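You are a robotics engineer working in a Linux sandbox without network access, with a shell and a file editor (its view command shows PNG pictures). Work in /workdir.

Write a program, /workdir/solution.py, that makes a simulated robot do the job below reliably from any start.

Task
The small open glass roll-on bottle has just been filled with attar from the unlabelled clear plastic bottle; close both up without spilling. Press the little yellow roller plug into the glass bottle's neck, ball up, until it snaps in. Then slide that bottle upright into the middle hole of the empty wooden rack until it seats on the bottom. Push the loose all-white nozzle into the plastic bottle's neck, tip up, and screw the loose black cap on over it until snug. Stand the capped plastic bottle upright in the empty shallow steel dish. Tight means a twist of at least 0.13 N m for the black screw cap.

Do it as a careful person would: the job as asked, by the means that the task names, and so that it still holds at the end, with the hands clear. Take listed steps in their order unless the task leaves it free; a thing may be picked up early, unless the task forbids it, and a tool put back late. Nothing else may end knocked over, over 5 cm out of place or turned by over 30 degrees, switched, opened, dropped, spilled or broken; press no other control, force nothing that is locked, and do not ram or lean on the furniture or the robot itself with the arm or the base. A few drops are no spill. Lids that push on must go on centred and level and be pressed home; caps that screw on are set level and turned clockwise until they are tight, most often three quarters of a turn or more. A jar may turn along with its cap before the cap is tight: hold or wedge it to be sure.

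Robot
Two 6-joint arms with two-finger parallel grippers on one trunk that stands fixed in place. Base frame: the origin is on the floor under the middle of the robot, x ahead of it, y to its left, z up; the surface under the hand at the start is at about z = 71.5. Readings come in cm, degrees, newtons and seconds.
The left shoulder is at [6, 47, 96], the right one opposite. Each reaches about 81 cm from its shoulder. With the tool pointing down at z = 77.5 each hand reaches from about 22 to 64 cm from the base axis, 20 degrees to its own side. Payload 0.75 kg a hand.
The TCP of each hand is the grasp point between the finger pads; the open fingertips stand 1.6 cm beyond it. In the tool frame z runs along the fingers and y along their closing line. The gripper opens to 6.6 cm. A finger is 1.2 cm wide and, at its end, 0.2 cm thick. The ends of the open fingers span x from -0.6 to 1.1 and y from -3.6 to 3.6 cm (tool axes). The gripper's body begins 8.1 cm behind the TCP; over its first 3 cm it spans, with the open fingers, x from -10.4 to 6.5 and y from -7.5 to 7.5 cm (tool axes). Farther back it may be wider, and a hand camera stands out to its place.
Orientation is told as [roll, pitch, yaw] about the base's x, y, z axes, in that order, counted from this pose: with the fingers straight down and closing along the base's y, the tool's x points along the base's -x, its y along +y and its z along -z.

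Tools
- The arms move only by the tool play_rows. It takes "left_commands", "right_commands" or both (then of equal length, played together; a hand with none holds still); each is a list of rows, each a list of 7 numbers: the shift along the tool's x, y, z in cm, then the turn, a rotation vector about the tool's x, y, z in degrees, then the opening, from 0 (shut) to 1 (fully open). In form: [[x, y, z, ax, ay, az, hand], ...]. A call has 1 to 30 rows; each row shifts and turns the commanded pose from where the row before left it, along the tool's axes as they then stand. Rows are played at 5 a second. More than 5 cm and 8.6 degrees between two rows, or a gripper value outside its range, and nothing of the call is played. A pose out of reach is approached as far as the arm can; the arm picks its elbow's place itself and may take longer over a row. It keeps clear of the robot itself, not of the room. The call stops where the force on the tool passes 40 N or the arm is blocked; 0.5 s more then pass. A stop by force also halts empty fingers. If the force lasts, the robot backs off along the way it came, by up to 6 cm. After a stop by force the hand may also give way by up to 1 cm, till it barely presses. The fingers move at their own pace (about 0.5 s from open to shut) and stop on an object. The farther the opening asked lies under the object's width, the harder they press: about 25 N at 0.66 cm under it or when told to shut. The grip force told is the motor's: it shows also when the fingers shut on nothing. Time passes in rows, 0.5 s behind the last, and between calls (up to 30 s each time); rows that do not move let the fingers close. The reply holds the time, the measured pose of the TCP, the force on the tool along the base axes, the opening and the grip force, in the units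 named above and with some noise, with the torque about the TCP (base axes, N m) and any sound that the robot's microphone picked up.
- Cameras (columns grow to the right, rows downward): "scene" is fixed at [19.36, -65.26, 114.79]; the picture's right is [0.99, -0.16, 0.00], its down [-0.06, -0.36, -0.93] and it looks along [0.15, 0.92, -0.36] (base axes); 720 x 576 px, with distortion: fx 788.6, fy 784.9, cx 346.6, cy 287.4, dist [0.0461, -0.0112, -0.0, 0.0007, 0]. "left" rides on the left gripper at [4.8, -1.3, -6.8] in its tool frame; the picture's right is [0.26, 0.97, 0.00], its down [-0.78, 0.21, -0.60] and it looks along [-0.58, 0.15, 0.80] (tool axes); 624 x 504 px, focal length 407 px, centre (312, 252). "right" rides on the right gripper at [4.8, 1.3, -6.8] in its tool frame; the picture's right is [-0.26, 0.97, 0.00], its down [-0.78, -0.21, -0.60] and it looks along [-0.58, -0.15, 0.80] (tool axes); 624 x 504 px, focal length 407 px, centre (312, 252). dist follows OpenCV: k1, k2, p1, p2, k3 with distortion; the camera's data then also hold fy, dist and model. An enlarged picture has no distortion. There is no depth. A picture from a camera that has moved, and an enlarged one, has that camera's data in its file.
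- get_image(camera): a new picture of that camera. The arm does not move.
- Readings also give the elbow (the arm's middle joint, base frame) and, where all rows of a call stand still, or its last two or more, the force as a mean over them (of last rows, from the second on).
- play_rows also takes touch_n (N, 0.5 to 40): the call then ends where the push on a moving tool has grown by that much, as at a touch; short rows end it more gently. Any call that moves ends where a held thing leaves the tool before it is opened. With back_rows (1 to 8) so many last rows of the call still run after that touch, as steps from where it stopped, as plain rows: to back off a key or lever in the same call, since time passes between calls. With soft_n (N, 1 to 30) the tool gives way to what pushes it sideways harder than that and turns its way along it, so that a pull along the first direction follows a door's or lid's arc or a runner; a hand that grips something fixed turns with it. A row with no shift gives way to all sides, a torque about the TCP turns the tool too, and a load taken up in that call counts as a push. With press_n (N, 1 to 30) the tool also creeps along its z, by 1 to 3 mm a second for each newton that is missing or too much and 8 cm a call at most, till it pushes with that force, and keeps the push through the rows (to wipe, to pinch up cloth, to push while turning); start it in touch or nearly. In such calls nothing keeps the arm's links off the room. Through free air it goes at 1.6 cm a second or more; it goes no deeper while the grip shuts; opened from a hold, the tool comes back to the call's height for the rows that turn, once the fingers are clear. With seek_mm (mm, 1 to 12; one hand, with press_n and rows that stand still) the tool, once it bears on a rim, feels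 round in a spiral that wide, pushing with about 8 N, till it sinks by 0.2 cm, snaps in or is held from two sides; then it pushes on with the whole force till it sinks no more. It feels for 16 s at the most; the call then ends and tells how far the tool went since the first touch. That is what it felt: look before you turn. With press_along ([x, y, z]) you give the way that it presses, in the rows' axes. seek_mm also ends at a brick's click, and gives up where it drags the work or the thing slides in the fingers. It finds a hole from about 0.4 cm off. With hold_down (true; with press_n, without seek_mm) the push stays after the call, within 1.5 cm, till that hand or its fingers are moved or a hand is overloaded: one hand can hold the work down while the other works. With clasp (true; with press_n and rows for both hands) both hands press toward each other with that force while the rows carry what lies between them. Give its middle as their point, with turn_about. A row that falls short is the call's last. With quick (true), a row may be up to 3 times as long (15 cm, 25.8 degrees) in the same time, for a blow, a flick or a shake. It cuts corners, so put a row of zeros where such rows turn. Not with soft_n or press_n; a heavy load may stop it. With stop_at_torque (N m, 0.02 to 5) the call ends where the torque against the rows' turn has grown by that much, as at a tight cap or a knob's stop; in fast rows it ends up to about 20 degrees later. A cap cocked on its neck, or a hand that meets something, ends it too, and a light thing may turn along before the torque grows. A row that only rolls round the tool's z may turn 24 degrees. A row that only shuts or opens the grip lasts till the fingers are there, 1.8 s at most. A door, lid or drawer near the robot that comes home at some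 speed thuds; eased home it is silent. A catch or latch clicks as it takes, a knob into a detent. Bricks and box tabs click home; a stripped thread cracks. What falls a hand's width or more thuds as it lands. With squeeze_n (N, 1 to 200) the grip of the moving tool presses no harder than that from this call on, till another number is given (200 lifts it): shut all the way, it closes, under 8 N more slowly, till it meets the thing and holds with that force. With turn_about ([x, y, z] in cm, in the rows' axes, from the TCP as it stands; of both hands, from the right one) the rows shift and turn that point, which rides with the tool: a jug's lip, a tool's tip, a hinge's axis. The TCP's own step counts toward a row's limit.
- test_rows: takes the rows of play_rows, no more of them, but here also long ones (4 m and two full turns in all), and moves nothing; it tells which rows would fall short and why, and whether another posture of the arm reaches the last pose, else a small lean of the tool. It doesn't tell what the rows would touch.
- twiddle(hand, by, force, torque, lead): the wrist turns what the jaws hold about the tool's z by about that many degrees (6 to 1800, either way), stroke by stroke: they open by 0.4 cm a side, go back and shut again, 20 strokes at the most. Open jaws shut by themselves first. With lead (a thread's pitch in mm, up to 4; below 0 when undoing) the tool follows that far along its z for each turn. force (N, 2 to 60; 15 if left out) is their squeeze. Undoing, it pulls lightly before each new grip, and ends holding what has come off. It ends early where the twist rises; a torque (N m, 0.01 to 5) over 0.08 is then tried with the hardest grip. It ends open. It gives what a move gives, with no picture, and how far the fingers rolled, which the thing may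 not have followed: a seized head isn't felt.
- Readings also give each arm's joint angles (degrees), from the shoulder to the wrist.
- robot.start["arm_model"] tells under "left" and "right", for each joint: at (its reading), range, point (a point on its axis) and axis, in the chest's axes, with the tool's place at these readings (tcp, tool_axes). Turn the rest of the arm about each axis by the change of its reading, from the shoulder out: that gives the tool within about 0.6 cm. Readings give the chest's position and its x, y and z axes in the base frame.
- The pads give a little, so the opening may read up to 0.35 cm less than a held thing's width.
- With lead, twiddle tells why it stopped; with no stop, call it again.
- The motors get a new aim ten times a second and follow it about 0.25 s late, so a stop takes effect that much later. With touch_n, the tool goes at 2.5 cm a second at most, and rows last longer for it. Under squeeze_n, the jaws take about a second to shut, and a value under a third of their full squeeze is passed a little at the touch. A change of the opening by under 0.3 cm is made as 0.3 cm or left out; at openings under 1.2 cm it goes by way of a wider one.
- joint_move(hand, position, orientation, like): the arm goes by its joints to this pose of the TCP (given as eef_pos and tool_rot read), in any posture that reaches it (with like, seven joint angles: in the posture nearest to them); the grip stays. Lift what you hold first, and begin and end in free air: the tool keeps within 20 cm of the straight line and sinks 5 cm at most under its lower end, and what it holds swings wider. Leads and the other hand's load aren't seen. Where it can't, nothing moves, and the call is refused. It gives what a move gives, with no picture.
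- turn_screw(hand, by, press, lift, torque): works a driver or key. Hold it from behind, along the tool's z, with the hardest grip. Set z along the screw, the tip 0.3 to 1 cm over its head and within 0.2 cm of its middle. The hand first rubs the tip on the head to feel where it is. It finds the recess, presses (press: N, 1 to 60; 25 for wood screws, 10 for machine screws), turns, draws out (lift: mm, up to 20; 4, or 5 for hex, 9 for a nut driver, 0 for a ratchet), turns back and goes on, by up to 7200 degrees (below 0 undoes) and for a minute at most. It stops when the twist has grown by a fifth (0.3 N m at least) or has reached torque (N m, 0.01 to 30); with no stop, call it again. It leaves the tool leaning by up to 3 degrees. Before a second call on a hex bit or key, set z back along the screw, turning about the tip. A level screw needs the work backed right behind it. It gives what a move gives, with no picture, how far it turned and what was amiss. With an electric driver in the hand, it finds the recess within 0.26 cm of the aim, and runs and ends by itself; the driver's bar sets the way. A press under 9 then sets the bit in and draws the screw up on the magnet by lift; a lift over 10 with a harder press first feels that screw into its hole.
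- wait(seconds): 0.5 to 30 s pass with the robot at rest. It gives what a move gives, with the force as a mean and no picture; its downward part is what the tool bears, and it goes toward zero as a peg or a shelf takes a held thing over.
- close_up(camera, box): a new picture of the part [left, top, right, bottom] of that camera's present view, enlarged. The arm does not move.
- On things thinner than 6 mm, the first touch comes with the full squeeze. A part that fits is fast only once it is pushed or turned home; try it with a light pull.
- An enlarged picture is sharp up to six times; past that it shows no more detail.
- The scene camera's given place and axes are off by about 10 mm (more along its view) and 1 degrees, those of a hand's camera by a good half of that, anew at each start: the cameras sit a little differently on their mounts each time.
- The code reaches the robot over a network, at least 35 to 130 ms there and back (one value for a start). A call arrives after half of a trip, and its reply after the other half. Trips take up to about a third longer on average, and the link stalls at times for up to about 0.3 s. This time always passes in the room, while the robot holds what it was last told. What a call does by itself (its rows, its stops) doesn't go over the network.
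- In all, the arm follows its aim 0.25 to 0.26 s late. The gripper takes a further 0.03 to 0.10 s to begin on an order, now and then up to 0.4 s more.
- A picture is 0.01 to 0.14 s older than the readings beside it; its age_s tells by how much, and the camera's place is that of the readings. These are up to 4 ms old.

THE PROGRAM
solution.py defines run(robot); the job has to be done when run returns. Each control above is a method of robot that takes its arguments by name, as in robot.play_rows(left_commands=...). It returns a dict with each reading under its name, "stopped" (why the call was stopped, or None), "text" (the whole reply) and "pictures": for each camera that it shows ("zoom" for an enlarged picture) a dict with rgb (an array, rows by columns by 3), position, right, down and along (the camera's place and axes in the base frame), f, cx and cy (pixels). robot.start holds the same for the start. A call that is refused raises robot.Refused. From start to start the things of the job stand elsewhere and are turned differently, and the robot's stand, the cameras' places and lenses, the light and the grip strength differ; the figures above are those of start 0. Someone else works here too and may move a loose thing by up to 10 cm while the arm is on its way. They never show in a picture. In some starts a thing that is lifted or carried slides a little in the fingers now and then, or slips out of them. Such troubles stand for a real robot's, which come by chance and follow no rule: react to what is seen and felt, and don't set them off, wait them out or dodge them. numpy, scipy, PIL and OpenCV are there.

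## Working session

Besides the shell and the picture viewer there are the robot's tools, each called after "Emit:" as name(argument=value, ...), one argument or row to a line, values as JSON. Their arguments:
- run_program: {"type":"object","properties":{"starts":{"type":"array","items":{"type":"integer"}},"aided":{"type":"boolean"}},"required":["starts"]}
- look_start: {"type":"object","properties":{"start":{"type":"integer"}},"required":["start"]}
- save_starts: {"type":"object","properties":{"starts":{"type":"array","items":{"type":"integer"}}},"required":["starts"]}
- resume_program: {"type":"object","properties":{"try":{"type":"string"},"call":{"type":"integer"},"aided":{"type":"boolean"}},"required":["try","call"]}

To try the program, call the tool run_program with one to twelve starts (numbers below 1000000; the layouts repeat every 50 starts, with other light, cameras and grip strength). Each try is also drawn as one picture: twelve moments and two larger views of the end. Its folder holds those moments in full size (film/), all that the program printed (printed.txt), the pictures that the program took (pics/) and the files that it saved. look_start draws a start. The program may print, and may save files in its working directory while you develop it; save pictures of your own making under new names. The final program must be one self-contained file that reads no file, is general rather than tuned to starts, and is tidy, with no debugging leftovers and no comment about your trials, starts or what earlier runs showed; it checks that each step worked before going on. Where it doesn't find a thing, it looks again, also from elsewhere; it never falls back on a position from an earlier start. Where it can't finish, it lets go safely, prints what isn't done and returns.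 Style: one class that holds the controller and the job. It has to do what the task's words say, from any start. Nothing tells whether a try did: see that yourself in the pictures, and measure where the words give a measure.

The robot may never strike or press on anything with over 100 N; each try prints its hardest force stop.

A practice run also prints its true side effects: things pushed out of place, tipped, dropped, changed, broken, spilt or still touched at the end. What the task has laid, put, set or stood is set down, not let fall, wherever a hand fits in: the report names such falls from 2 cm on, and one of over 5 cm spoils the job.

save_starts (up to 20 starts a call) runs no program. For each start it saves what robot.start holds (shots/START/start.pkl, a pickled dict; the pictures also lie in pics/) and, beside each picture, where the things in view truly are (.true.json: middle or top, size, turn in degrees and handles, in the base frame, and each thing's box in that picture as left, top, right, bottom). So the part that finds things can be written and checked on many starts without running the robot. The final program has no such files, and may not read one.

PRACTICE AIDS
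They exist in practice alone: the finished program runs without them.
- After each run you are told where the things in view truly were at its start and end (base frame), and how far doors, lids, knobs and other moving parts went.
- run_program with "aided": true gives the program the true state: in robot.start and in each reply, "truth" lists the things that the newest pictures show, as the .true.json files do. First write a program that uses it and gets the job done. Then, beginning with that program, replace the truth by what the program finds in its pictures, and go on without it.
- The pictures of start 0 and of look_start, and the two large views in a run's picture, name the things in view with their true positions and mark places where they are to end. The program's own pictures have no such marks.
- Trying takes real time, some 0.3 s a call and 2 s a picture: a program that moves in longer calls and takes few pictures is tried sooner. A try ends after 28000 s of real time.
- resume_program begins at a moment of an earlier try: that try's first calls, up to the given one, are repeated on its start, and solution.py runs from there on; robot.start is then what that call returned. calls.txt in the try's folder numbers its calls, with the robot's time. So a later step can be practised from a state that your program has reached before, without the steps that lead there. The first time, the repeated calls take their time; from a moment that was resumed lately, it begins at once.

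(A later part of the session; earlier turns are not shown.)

View /workdir/m1.png

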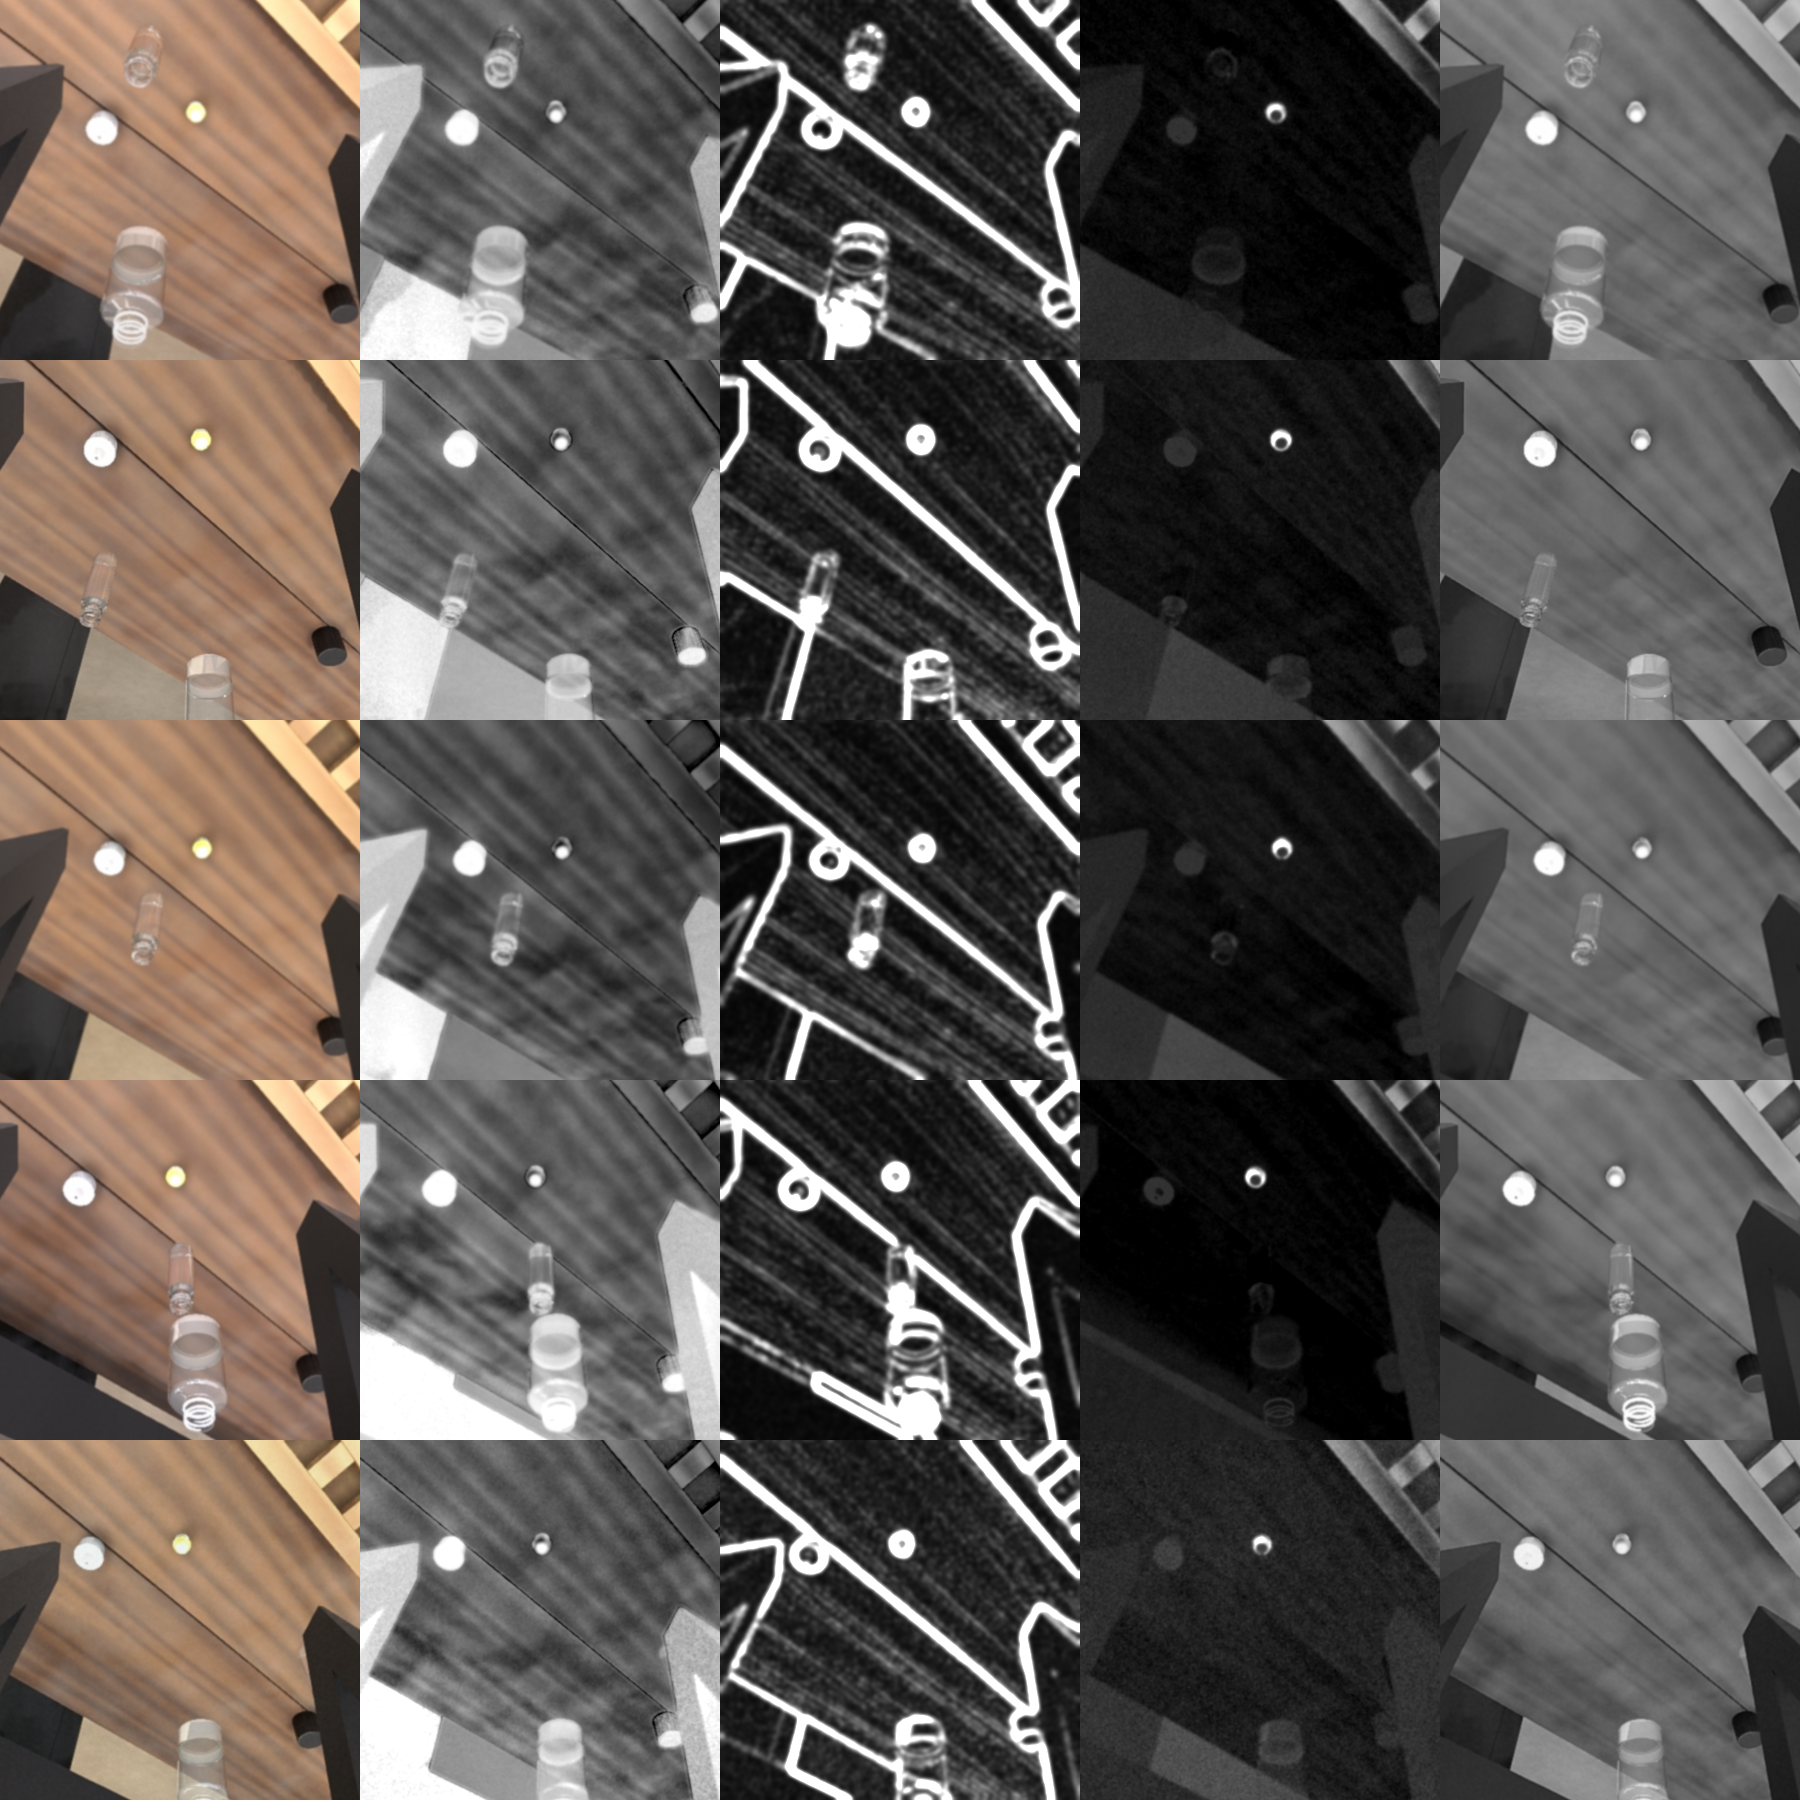

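```bash
cd /workdir && cat build.sh && cat src/p1_geometry.py
```

```text
#!/bin/bash
# ./build.sh [experiment]  -> src/job.py (final), solution.py (final or final+harness)
cd /workdir; cat src/p[0-9]_*.py > src/job.py
if [ -n "$1" ]; then cat src/job.py dev/harness.py dev/$1.py > solution.py; else cp src/job.py solution.py; fi
python3 -m py_compile solution.py
"""Closes a roll-on bottle and a plastic bottle and puts both away. Lengths in cm, angles in radians."""
import itertools
from types import SimpleNamespace

import cv2
import numpy as np
from scipy.optimize import least_squares
from scipy.spatial.transform import Rotation

DEG = np.pi / 180
UP = np.array([0.0, 0.0, 1.0])
TABLE = 71.5
CRUISE = 13.0  # height over the table at which the hand and its load pass over everything

# ---------------------------------------------------------------- the arms

JOINTS = [0, 1, 3, 4, 5, 6]  # the joints of the readings that move
DOWN = np.diag([-1.0, 1.0, -1.0])  # the tool's axes at zero roll, pitch and yaw
TIP = np.array([0.31, 0.0, 1.68])  # between the fingertips, in the tool frame
WRIST = np.array([0.0, 0.0, -20.0])
REACH, STRETCH = 55.5, 58.0  # from shoulder to wrist: for fine work, and at the most
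FULL_OPENING = 6.6
LAG = np.array([0.0, -1.3, -0.35, 0.0, 0.0, 0.0]) * DEG  # command minus reading, midway in the friction
SLACK = np.array([0.1, 1.1, 0.3, 0.2, 0.2, 0.22]) * DEG  # how far a command must lead to beat the friction
JERK = np.array([0.06, 0.13, 0.2, 0.1, 0.12, 0.12]) * DEG  # scatter of a joint's small step
STIFFNESS = np.array([150.0, 160.0, 290.0, 45.0, 48.0, 80.0])  # N m / rad
# Likely size of an arm's errors: joint zeros, sag per N m, base shift and turn, camera shift and turn, fingers.
ERRORS = np.r_[[2 * DEG] * 6, np.array([0.01, 0.1, 0.1, 0.5, 0.5, 0.5]) * DEG, [0.5] * 3, [0.5 * DEG] * 3,
               [0.5] * 3, [0.5 * DEG] * 3, [0.08] * 3]


def rotation(vector):
    return cv2.Rodrigues(np.asarray(vector, float))[0]


def rotation_vector(matrix):
    return Rotation.from_matrix(matrix).as_rotvec()


def orthonormal(columns):
    left, _, right = np.linalg.svd(np.array(columns, float).T)
    return left @ right


def wrap(angle):
    return (angle + np.pi) % (2 * np.pi) - np.pi


def heading(vector):
    return np.arctan2(vector[..., 1], vector[..., 0])


def over(place, height):
    """The point at this height over a place on the table."""
    return np.array([place[0], place[1], TABLE + height])


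def apart(one, other):
    return np.hypot(one[0] - other[0], one[1] - other[1])


def attitude(yaw, lean=0.0):
    """Tool axes for fingers that point down and lean forward, in the direction of the yaw."""
    return rotation(UP * yaw) @ rotation([0, -lean, 0]) @ DOWN


def yaw_of(axes):
    return np.arctan2(-axes[0, 1], axes[1, 1])


def bearing(arm, point):
    return heading(np.asarray(point)[:2] - arm.shoulder[:2])


def make_arm(start, name):
    model, picture = start["arm_model"][name], start["pictures"][name]
    chest = np.array(start["chest position"])
    points, spindles = np.array(model["point"])[JOINTS] + chest, np.array(model["axis"])[JOINTS]
    tcp, axes = np.array(model["tcp"]) + chest, orthonormal(model["tool_axes"])
    zero = np.array(model["at"])[JOINTS] * DEG
    return SimpleNamespace(
        name=name, side=np.sign(points[1, 1]), shoulder=points[1], points=points, tcp=tcp, axes=axes, zero=zero,
        spindles=spindles / np.linalg.norm(spindles, axis=1)[:, None], limits=np.array(model["range"])[JOINTS] * DEG,
        eye=axes.T @ (picture["position"] - tcp), sight=axes.T @ camera_axes(picture),
        lens=np.array([picture["f"], picture["cx"], picture["cy"]]), size=np.array(picture["rgb"].shape[1::-1]),
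        errors=np.zeros(len(ERRORS)), joints=zero.copy(), command=zero.copy(), lag=LAG.copy(),
        opening=FULL_OPENING, load=None)


def camera_axes(picture):
    return orthonormal([picture["right"], picture["down"], picture["along"]])


def chain(arm, joints):
    """The TCP and the tool's axes as the motors tell them, with a point on each joint and its axis."""
    turn, shift, points, spindles = np.eye(3), np.zeros(3), np.empty((6, 3)), np.empty((6, 3))
    for i, angle in enumerate(joints - arm.zero):
        points[i], spindles[i] = turn @ arm.points[i] + shift, turn @ arm.spindles[i]
        turn = turn @ rotation(arm.spindles[i] * angle)
        shift = points[i] - turn @ arm.points[i]
    return turn @ arm.tcp + shift, turn @ arm.axes, points, spindles


def jacobian(arm, joints, tip):
    tcp, axes, points, spindles = chain(arm, joints)
    return np.vstack([np.cross(spindles, tcp + axes @ tip - points).T, spindles.T])


def weight_torques(arm, joints):
    """Roughly what the arm's own weight asks of each joint, in N m."""
    tcp, axes, points, spindles = chain(arm, joints)
    masses = ((1, (points[1] + points[2]) / 2, 8.0), (3, (points[2] + points[4]) / 2, 8.0),
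              (4, points[4] + axes[:, 2] * 7, 8.0), (5, tcp + axes @ [-6, 0, -10], 2.0))
    return sum(weight / 100 * (np.cross(centre - points, -UP) * spindles).sum(1) * (np.arange(6) <= joint)
               for joint, centre, weight in masses)


def flange(arm, joints, errors, torques=None):
    """Where the tool frame truly is, given the arm's errors."""
    torques = weight_torques(arm, joints) if torques is None else torques
    tcp, axes = chain(arm, joints + errors[:6] + errors[6:12] * torques)[:2]
    turn = rotation(errors[15:18])
    return turn @ (tcp - arm.shoulder) + arm.shoulder + errors[12:15], turn @ axes


def tool_pose(arm, joints, tip):
    """True place of a point that rides with the fingers, and the tool's true axes."""
    tcp, axes = flange(arm, joints, arm.errors)
    return tcp + axes @ (tip + arm.errors[24:27]), axes


def camera_pose(arm, joints, errors, torques=None):
    tcp, axes = flange(arm, joints, errors, torques)
    return tcp + axes @ (arm.eye + errors[18:21]), axes @ rotation(errors[21:24]) @ arm.sight


def solve(arm, point, axes, joints, tip=None):
    """Joint readings that bring the tip truly to a pose (without a tip: that read as this TCP), and the miss."""
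    scale = np.array([1, 1, 1, 20, 20, 20])
    for _ in range(40):
        now, turn = chain(arm, joints)[:2] if tip is None else tool_pose(arm, joints, tip)
        miss = np.r_[point - now, rotation_vector(axes @ turn.T)] * scale
        if np.abs(miss).max() < 1e-3:
            break
        slopes = jacobian(arm, joints, np.zeros(3) if tip is None else tip) * scale[:, None]
        step = np.linalg.solve(slopes.T @ slopes + 0.01 * np.eye(6), slopes.T @ miss)
        joints = joints + step * min(1.0, 0.3 / np.abs(step).max())
    return joints, np.linalg.norm(miss)


def posture(arm, point, axes, tip):
    """Joint readings for a pose, with the elbow up as at the start, and the miss."""
    joints, was, now = arm.zero.copy(), bearing(arm, arm.tcp), bearing(arm, point)
    joints[0] += (now - was) * np.sign(arm.spindles[0, 2])
    joints[5] += (wrap(yaw_of(axes) - now) - wrap(yaw_of(arm.axes) - was)) * np.sign(arm.spindles[5, 2])
    return solve(arm, point, axes, joints, tip)
```

```bash
cd /workdir && cat src/p2_vision.py src/p3_control.py && cat dev/harness.py dev/x_survey.py dev/load.py && ls dev runs
```

```text
def make_view(arm, picture, opening):
    view = SimpleNamespace(arm=arm, joints=arm.joints.copy(), torques=weight_torques(arm, arm.joints),
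                           rgb=picture["rgb"], focal=picture["f"], opening=opening, maps={},
                           centre=np.array([picture["cx"], picture["cy"]]) - 0.5)
    view.eye, view.axes = camera_pose(arm, view.joints, arm.errors, view.torques)
    return view


class Trouble(Exception):
    """A step that can't be finished."""


class AttarJob:
    """Controller of both arms, and the job done with them."""

    def __init__(self, robot):
        self.robot, self.reply = robot, robot.start
        self.left, self.right = make_arm(robot.start, "left"), make_arm(robot.start, "right")
        self.places = {}
        self.sightings = []

    # ------------------------------------------------------------ moving

    def read(self, reply):
        self.reply = reply
        for arm in (self.left, self.right):
            axes = Rotation.from_euler("xyz", reply[arm.name + "_tool_rot"], degrees=True).as_matrix() @ DOWN
            guess = np.array(reply[arm.name + "_joint angles"])[JOINTS] * DEG
            arm.joints = solve(arm, np.array(reply[arm.name + "_eef_pos"]), axes, guess)[0]

    def rest(self, seconds=0.5):
        self.read(self.robot.wait(seconds=seconds))

    def width(self, arm):
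        return self.reply[arm.name + "_grip_width"]

    def pose(self, arm, tip=TIP):
        return tool_pose(arm, arm.joints, tip)

    def play(self, arm, commands, **options):
        """Send joint commands as rows. Returns whether all of them were played."""
        rows, (point, axes) = [], chain(arm, arm.command)[:2]
        for command in commands:
            goal, goal_axes = chain(arm, command)[:2]
            turn = rotation_vector(axes.T @ goal_axes)
            count = int(max(np.linalg.norm(goal - point) / 4.5, np.linalg.norm(turn) / (8.3 * DEG))) + 1
            for _ in range(count):
                rows.append(np.r_[axes.T @ (goal - point) / count, turn / count / DEG, arm.opening / FULL_OPENING])
                axes = axes @ rotation(turn / count)
            point = goal
        for first in range(0, len(rows), 30):
            part = np.array(rows[first:first + 30]).tolist()
            self.read(self.robot.play_rows(**{arm.name + "_commands": part}, **options))
            if self.reply["stopped"] or "out of reach" in self.reply["text"]:
                arm.command, arm.lag = arm.joints.copy(), LAG.copy()
                return False
        arm.command = commands[-1].copy()
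        return True

    def anchor(self, arm):
        """Command the present pose outright, in free air: rows only add up, and drift."""
        command = arm.joints + LAG
        point, axes = chain(arm, command)[:2]
        angles = Rotation.from_matrix(axes @ DOWN.T).as_euler("xyz", degrees=True)
        try:
            self.read(self.robot.joint_move(hand=arm.name, position=point.tolist(), orientation=angles.tolist(),
                                            like=np.insert(command / DEG, 2, 0).tolist()))
        except self.robot.Refused:
            return
        arm.command, arm.lag = arm.joints.copy() if self.reply["stopped"] else command, LAG.copy()

    def move(self, arm, point, axes=None, tip=TIP, pace=3.5):
        """Take the tip along a straight line, so many cm a row, leading each joint by its friction."""
        start, start_axes = self.pose(arm, tip)
        axes = start_axes if axes is None else axes
        yaws = [bearing(arm, p) + wrap(yaw_of(a) - bearing(arm, p)) for p, a in ((start, start_axes), (point, axes))]
        first, last = (rotation(-UP * yaw) @ a for yaw, a in zip(yaws, (start_axes, axes)))
        lean = rotation_vector(last @ first.T)
        swing = np.hypot(np.linalg.norm(lean), yaws[1] - yaws[0])
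        count = int(max(np.linalg.norm(point - start) / pace, swing / (7 * DEG))) + 1
        path = [arm.joints]
        for share in np.arange(1, count + 1) / count:
            turn = rotation(UP * np.interp(share, [0, 1], yaws)) @ rotation(lean * share) @ first
            joints, miss = solve(arm, start + (point - start) * share, turn, path[-1], tip)
            if miss > 0.5:
                raise Trouble(f"the {arm.name} hand can't reach {np.round(point).tolist()}")
            path.append(joints)
        leads = arm.lag + SLACK * np.clip(np.diff(path, axis=0) / 1e-3, -1, 1)
        commands = list(path[1:] + leads)
        if not self.play(arm, commands + commands[-1:] * (count > 2)):
            return False
        arm.lag += 0.6 * (arm.command - arm.joints - leads[-1])
        return True

    def nudge(self, arm, step):
        """Turn some joints a little, and keep the others stuck where they are."""
        moving = np.abs(step) > 1e-6
        still = np.clip(arm.command - arm.joints - arm.lag, -0.6 * SLACK, 0.6 * SLACK)
        lead = arm.lag + np.where(moving, np.sign(step) * SLACK, still)
        if self.play(arm, [arm.joints + step + lead]):
            arm.lag += np.where(moving, 0.6 * (arm.command - arm.joints - lead), 0)

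    def settle(self, arm, point, axes, tip=TIP, across=0.05, height=0.1, tries=14):
        """Creep up to a pose with as few joints as possible. Returns whether it is reached."""
        scale = 1 / np.array([across, across, height] + [DEG] * 3)
        for left in range(tries, -1, -1):
            now, turn = self.pose(arm, tip)
            miss = np.r_[point - now, rotation_vector(axes @ turn.T)] * scale
            there = np.hypot(*miss[:2]) < 1 and abs(miss[2]) < 1 and np.linalg.norm(miss[3:]) < 1.3
            if there or not left:
                return there
            slopes, choices = jacobian(arm, arm.joints, tip) * scale[:, None], []
            for chosen in itertools.product((0, 1), repeat=6):
                step = np.linalg.lstsq(slopes * chosen, miss, rcond=None)[0] * chosen
                cost = np.sum((slopes @ step - miss) ** 2) + 0.25 * np.sum((slopes * chosen * JERK) ** 2)
                choices.append((cost if any(chosen) else np.inf, step))
            self.nudge(arm, min(choices, key=lambda choice: choice[0])[1])

    def grip(self, arm, opening, squeeze=200):
        arm.opening = opening
        self.play(arm, [arm.command], squeeze_n=squeeze)
        return self.width(arm)

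    def travel(self, arm, point, axes, tip=TIP, pace=3.5):
        """Rise to cruising height, cross over and come down to a pose."""
        start, lowest = self.pose(arm, tip)[0], TABLE + CRUISE
        if start[2] < lowest - 1:
            self.move(arm, over(start, CRUISE), tip=tip, pace=min(pace, 2))
        if not self.move(arm, np.r_[point[:2], max(point[2], lowest)], axes, tip, pace):
            raise Trouble(f"the {arm.name} hand was stopped on its way")
        self.anchor(arm)
        if point[2] < lowest:
            self.move(arm, point, axes, tip, min(pace, 2))

    def park(self, arm):
        self.travel(arm, over([30, 40 * arm.side], 24), attitude(0))

    # ------------------------------------------------------------ looking

    def snapshot(self, arm, point=None, span=None):
        """A picture from the hand; given a point, an enlarged one of so many cm round it."""
        if point is None:
            picture = self.robot.get_image(camera=arm.name)["pictures"][arm.name]
        else:
            eye, axes = camera_pose(arm, arm.joints, arm.errors)
            ray = (point - eye) @ axes
            half = np.clip(span / 2 * arm.lens[0] / np.linalg.norm(ray) / arm.size[1], 1 / 12, 1 / 2) * arm.size
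            middle = np.clip(arm.lens[1:] + arm.lens[0] * ray[:2] / ray[2], half, arm.size - half)
            box = np.rint(np.r_[middle - half, middle + half]).astype(int).tolist()
            picture = self.robot.close_up(camera=arm.name, box=box)["pictures"]["zoom"]
        axes = camera_axes(picture) @ arm.sight.T
        arm.joints = solve(arm, picture["position"] - axes @ arm.eye, axes, arm.joints)[0]
        return make_view(arm, picture, self.width(arm))

    def overlook(self, arm, place, yaw, lean, height):
        """A picture of a place on the table, with the camera at this height over it."""
        axes = attitude(yaw, lean)
        ray = axes @ arm.sight @ [0, -0.22, 1]
        eye = over(place, 0) + ray * height / ray[2]
        wrist = eye + axes @ (WRIST - arm.eye) - arm.shoulder
        eye[:2] -= wrist[:2] * max(0.0, 1 - np.sqrt(STRETCH ** 2 - wrist[2] ** 2) / np.hypot(*wrist[:2]))
        self.travel(arm, eye + axes @ (TIP - arm.eye), axes)
        self.rest()
        return self.snapshot(arm)

# ======== development harness (not part of the final file)
import pickle, traceback, time as _time
np.set_printoptions(precision=2, suppress=True, linewidth=200)
NM={'plug':'roller plug','glass':'roll-on bottle','rack':'bottle rack','nozzle':'white nozzle','plastic':'plain plastic bottle','cap':'black screw cap','dish':'steel drip dish'}
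class Recorder:
    def __init__(s, robot):
        s._r=robot; s.Refused=robot.Refused; s.start=robot.start; s.log=[]; s.T={t['name']:t for t in robot.start.get('truth',[])}; s.out=open('o.txt','w')
    def __getattr__(s, name):
        def call(**kw):
            try: r=getattr(s._r,name)(**kw)
            except s.Refused as e:
                s.log.append((name,kw,None)); s.p('REFUSED',name,e); raise
            for t in r.get('truth',[]): s.T[t['name']]=t
            s.log.append((name,kw,{**r,'pictures':{c:{k:v for k,v in p.items() if k!='rgb'} for c,p in r['pictures'].items()}}))
            L=[l for l in r['text'].split('\n') if l and not l.startswith(('stops so','left_','right_','time','chest','truth','left joints','right joints'))]
            if 'time' in r and (L or r['stopped']): s.p('   TEXT #%d'%len(s.log),r['stopped'],' / '.join(L)[:300])
            return r
        return call
    def p(s,*a): print(*a,file=s.out,flush=True)
    def c(s,n): return np.array(s.T[NM[n]]['centre'])
    def save(s): pickle.dump(dict(start=s.start,log=s.log),open('log.pkl','wb'))
def run(robot):
    R=Recorder(robot);job=AttarJob(R)
    V={'left':[((-4,2),-90,0,24),((-7,0),0,0,28),((-8,2),50,0,24),((-6,0),-45,20,26),((-10,0),-150,0,26),((-20,-14),-70,0,32),((-20,0),-20,-10,30),((-20,-4),-120,10,26)],
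       'right':[((-7,-12),90,0,26),((-10,-18),0,0,28),((-10,-20),-45,0,24),((-7,-8),50,20,26),((-12,-12),150,0,26),((-18,-28),40,-10,30),((-20,-12),80,0,30),((-20,-24),120,10,26)]}
    try:
        job.park(job.right)
        for arm in(job.left,job.right):
            if arm is job.left: job.overlook(arm,(46,8),-45*DEG,-5*DEG,34)
            else: job.overlook(arm,(44,2),45*DEG,0,33)
            for i,(pl,yaw,lean,H) in enumerate(V[arm.name]):
                try: job.overlook(arm,R.c('rack')[:2]+pl,yaw*DEG,lean*DEG,H)
                except Trouble as e: R.p(e)
            if arm is job.left: job.park(arm)
    finally: R.save()
import sys,pickle,glob,os,time; sys.path.insert(0,'/workdir/src')
import job as J
from job import *
from PIL import Image
np.set_printoptions(precision=2,suppress=True,linewidth=200)
NM={'plug':'roller plug','glass':'roll-on bottle','rack':'bottle rack','nozzle':'white nozzle','plastic':'plain plastic bottle','cap':'black screw cap','dish':'steel drip dish'}
def pics(run):
    return sorted((f for f in glob.glob(run+'/pics/*.png') if not os.path.basename(f).startswith('000')),key=lambda f:int(os.path.basename(f).split('_')[0]))
class Replay:
    """answers calls from a recorded log, in order; only pictures are taken at face value"""
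    class Refused(Exception): pass
    def __init__(s,run):
        D=pickle.load(open(run+'/log.pkl','rb'));s.start=D['start'];s.log=D['log'];F=iter(pics(run));s.T={t['name']:t for t in s.start.get('truth',[])};s.T0=dict(s.T)
        for n,kw,r in s.log:
            for c,p in (r or {}).get('pictures',{}).items(): p['file']=next(F)
            for t in (r or {}).get('truth',[]): s.T0.setdefault(t['name'],t)
    def c(s,n): return np.array(s.T0[NM[n]]['centre'])
def load(run):
    R=Replay(run);job=AttarJob(R);V=[]
    for i,(n,kw,r) in enumerate(R.log):
        if r is None: continue
        for t in r.get('truth',[]): R.T[t['name']]=t
        if 'time' in r: last=r
        if n in('get_image','close_up') and kw['camera']!='scene':
            job.read(last);arm=getattr(job,kw['camera']);p=dict(list(r['pictures'].values())[0]);p['rgb']=np.array(Image.open(p['file']))
            axes=camera_axes(p)@arm.sight.T;arm.joints=solve(arm,p['position']-axes@arm.eye,axes,arm.joints)[0]
            v=make_view(arm,p,job.width(arm));v.file=p['file'];v.kind=n;v.T=dict(R.T);v.call=i+1;V.append(v)
    return R,job,V
RUNS=sorted(glob.glob('/workdir/runs/028_*'))
def sheet(ims,cols,name='/workdir/m1.png'):
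    h,w=ims[0].shape[:2];ims=[cv2.resize(i if i.ndim==3 else np.dstack([i]*3),(w,h)) for i in ims];ims+=[0*ims[0]]*(-len(ims)%cols)
    Image.fromarray(np.clip(np.vstack([np.hstack(ims[i:i+cols]) for i in range(0,len(ims),cols)]),0,255).astype(np.uint8)).save(name)
dev:
__pycache__
a1.py
a10.py
a2.py
a3.py
a4.py
a5.py
a6.py
a7.py
a8.py
a9.py
b1.py
cal.py
cal_0.pkl
cal_2.pkl
ex.py
harness.py
lib.py
load.py
mot.py
truepose.py
vis.py
x_survey.py

runs:
004_start0
005_start0
005_start2
006_start0
007_start0
008_start0
009_start0
010_start0
011_start0
012_start0
012_start2
013_start0
014_start0
015_start0
015_start2
016_start0
016_start2
017_start0
017_start2
018_start0
018_start2
019_start0
019_start2
020_start2
021_start2
022_start2
023_start2
024_start2
025_start2
026_start2
027_start58
028_start100
028_start104
028_start108
028_start116
028_start128
028_start129
028_start135
028_start139
028_start140
028_start142
028_start145
028_start147
```

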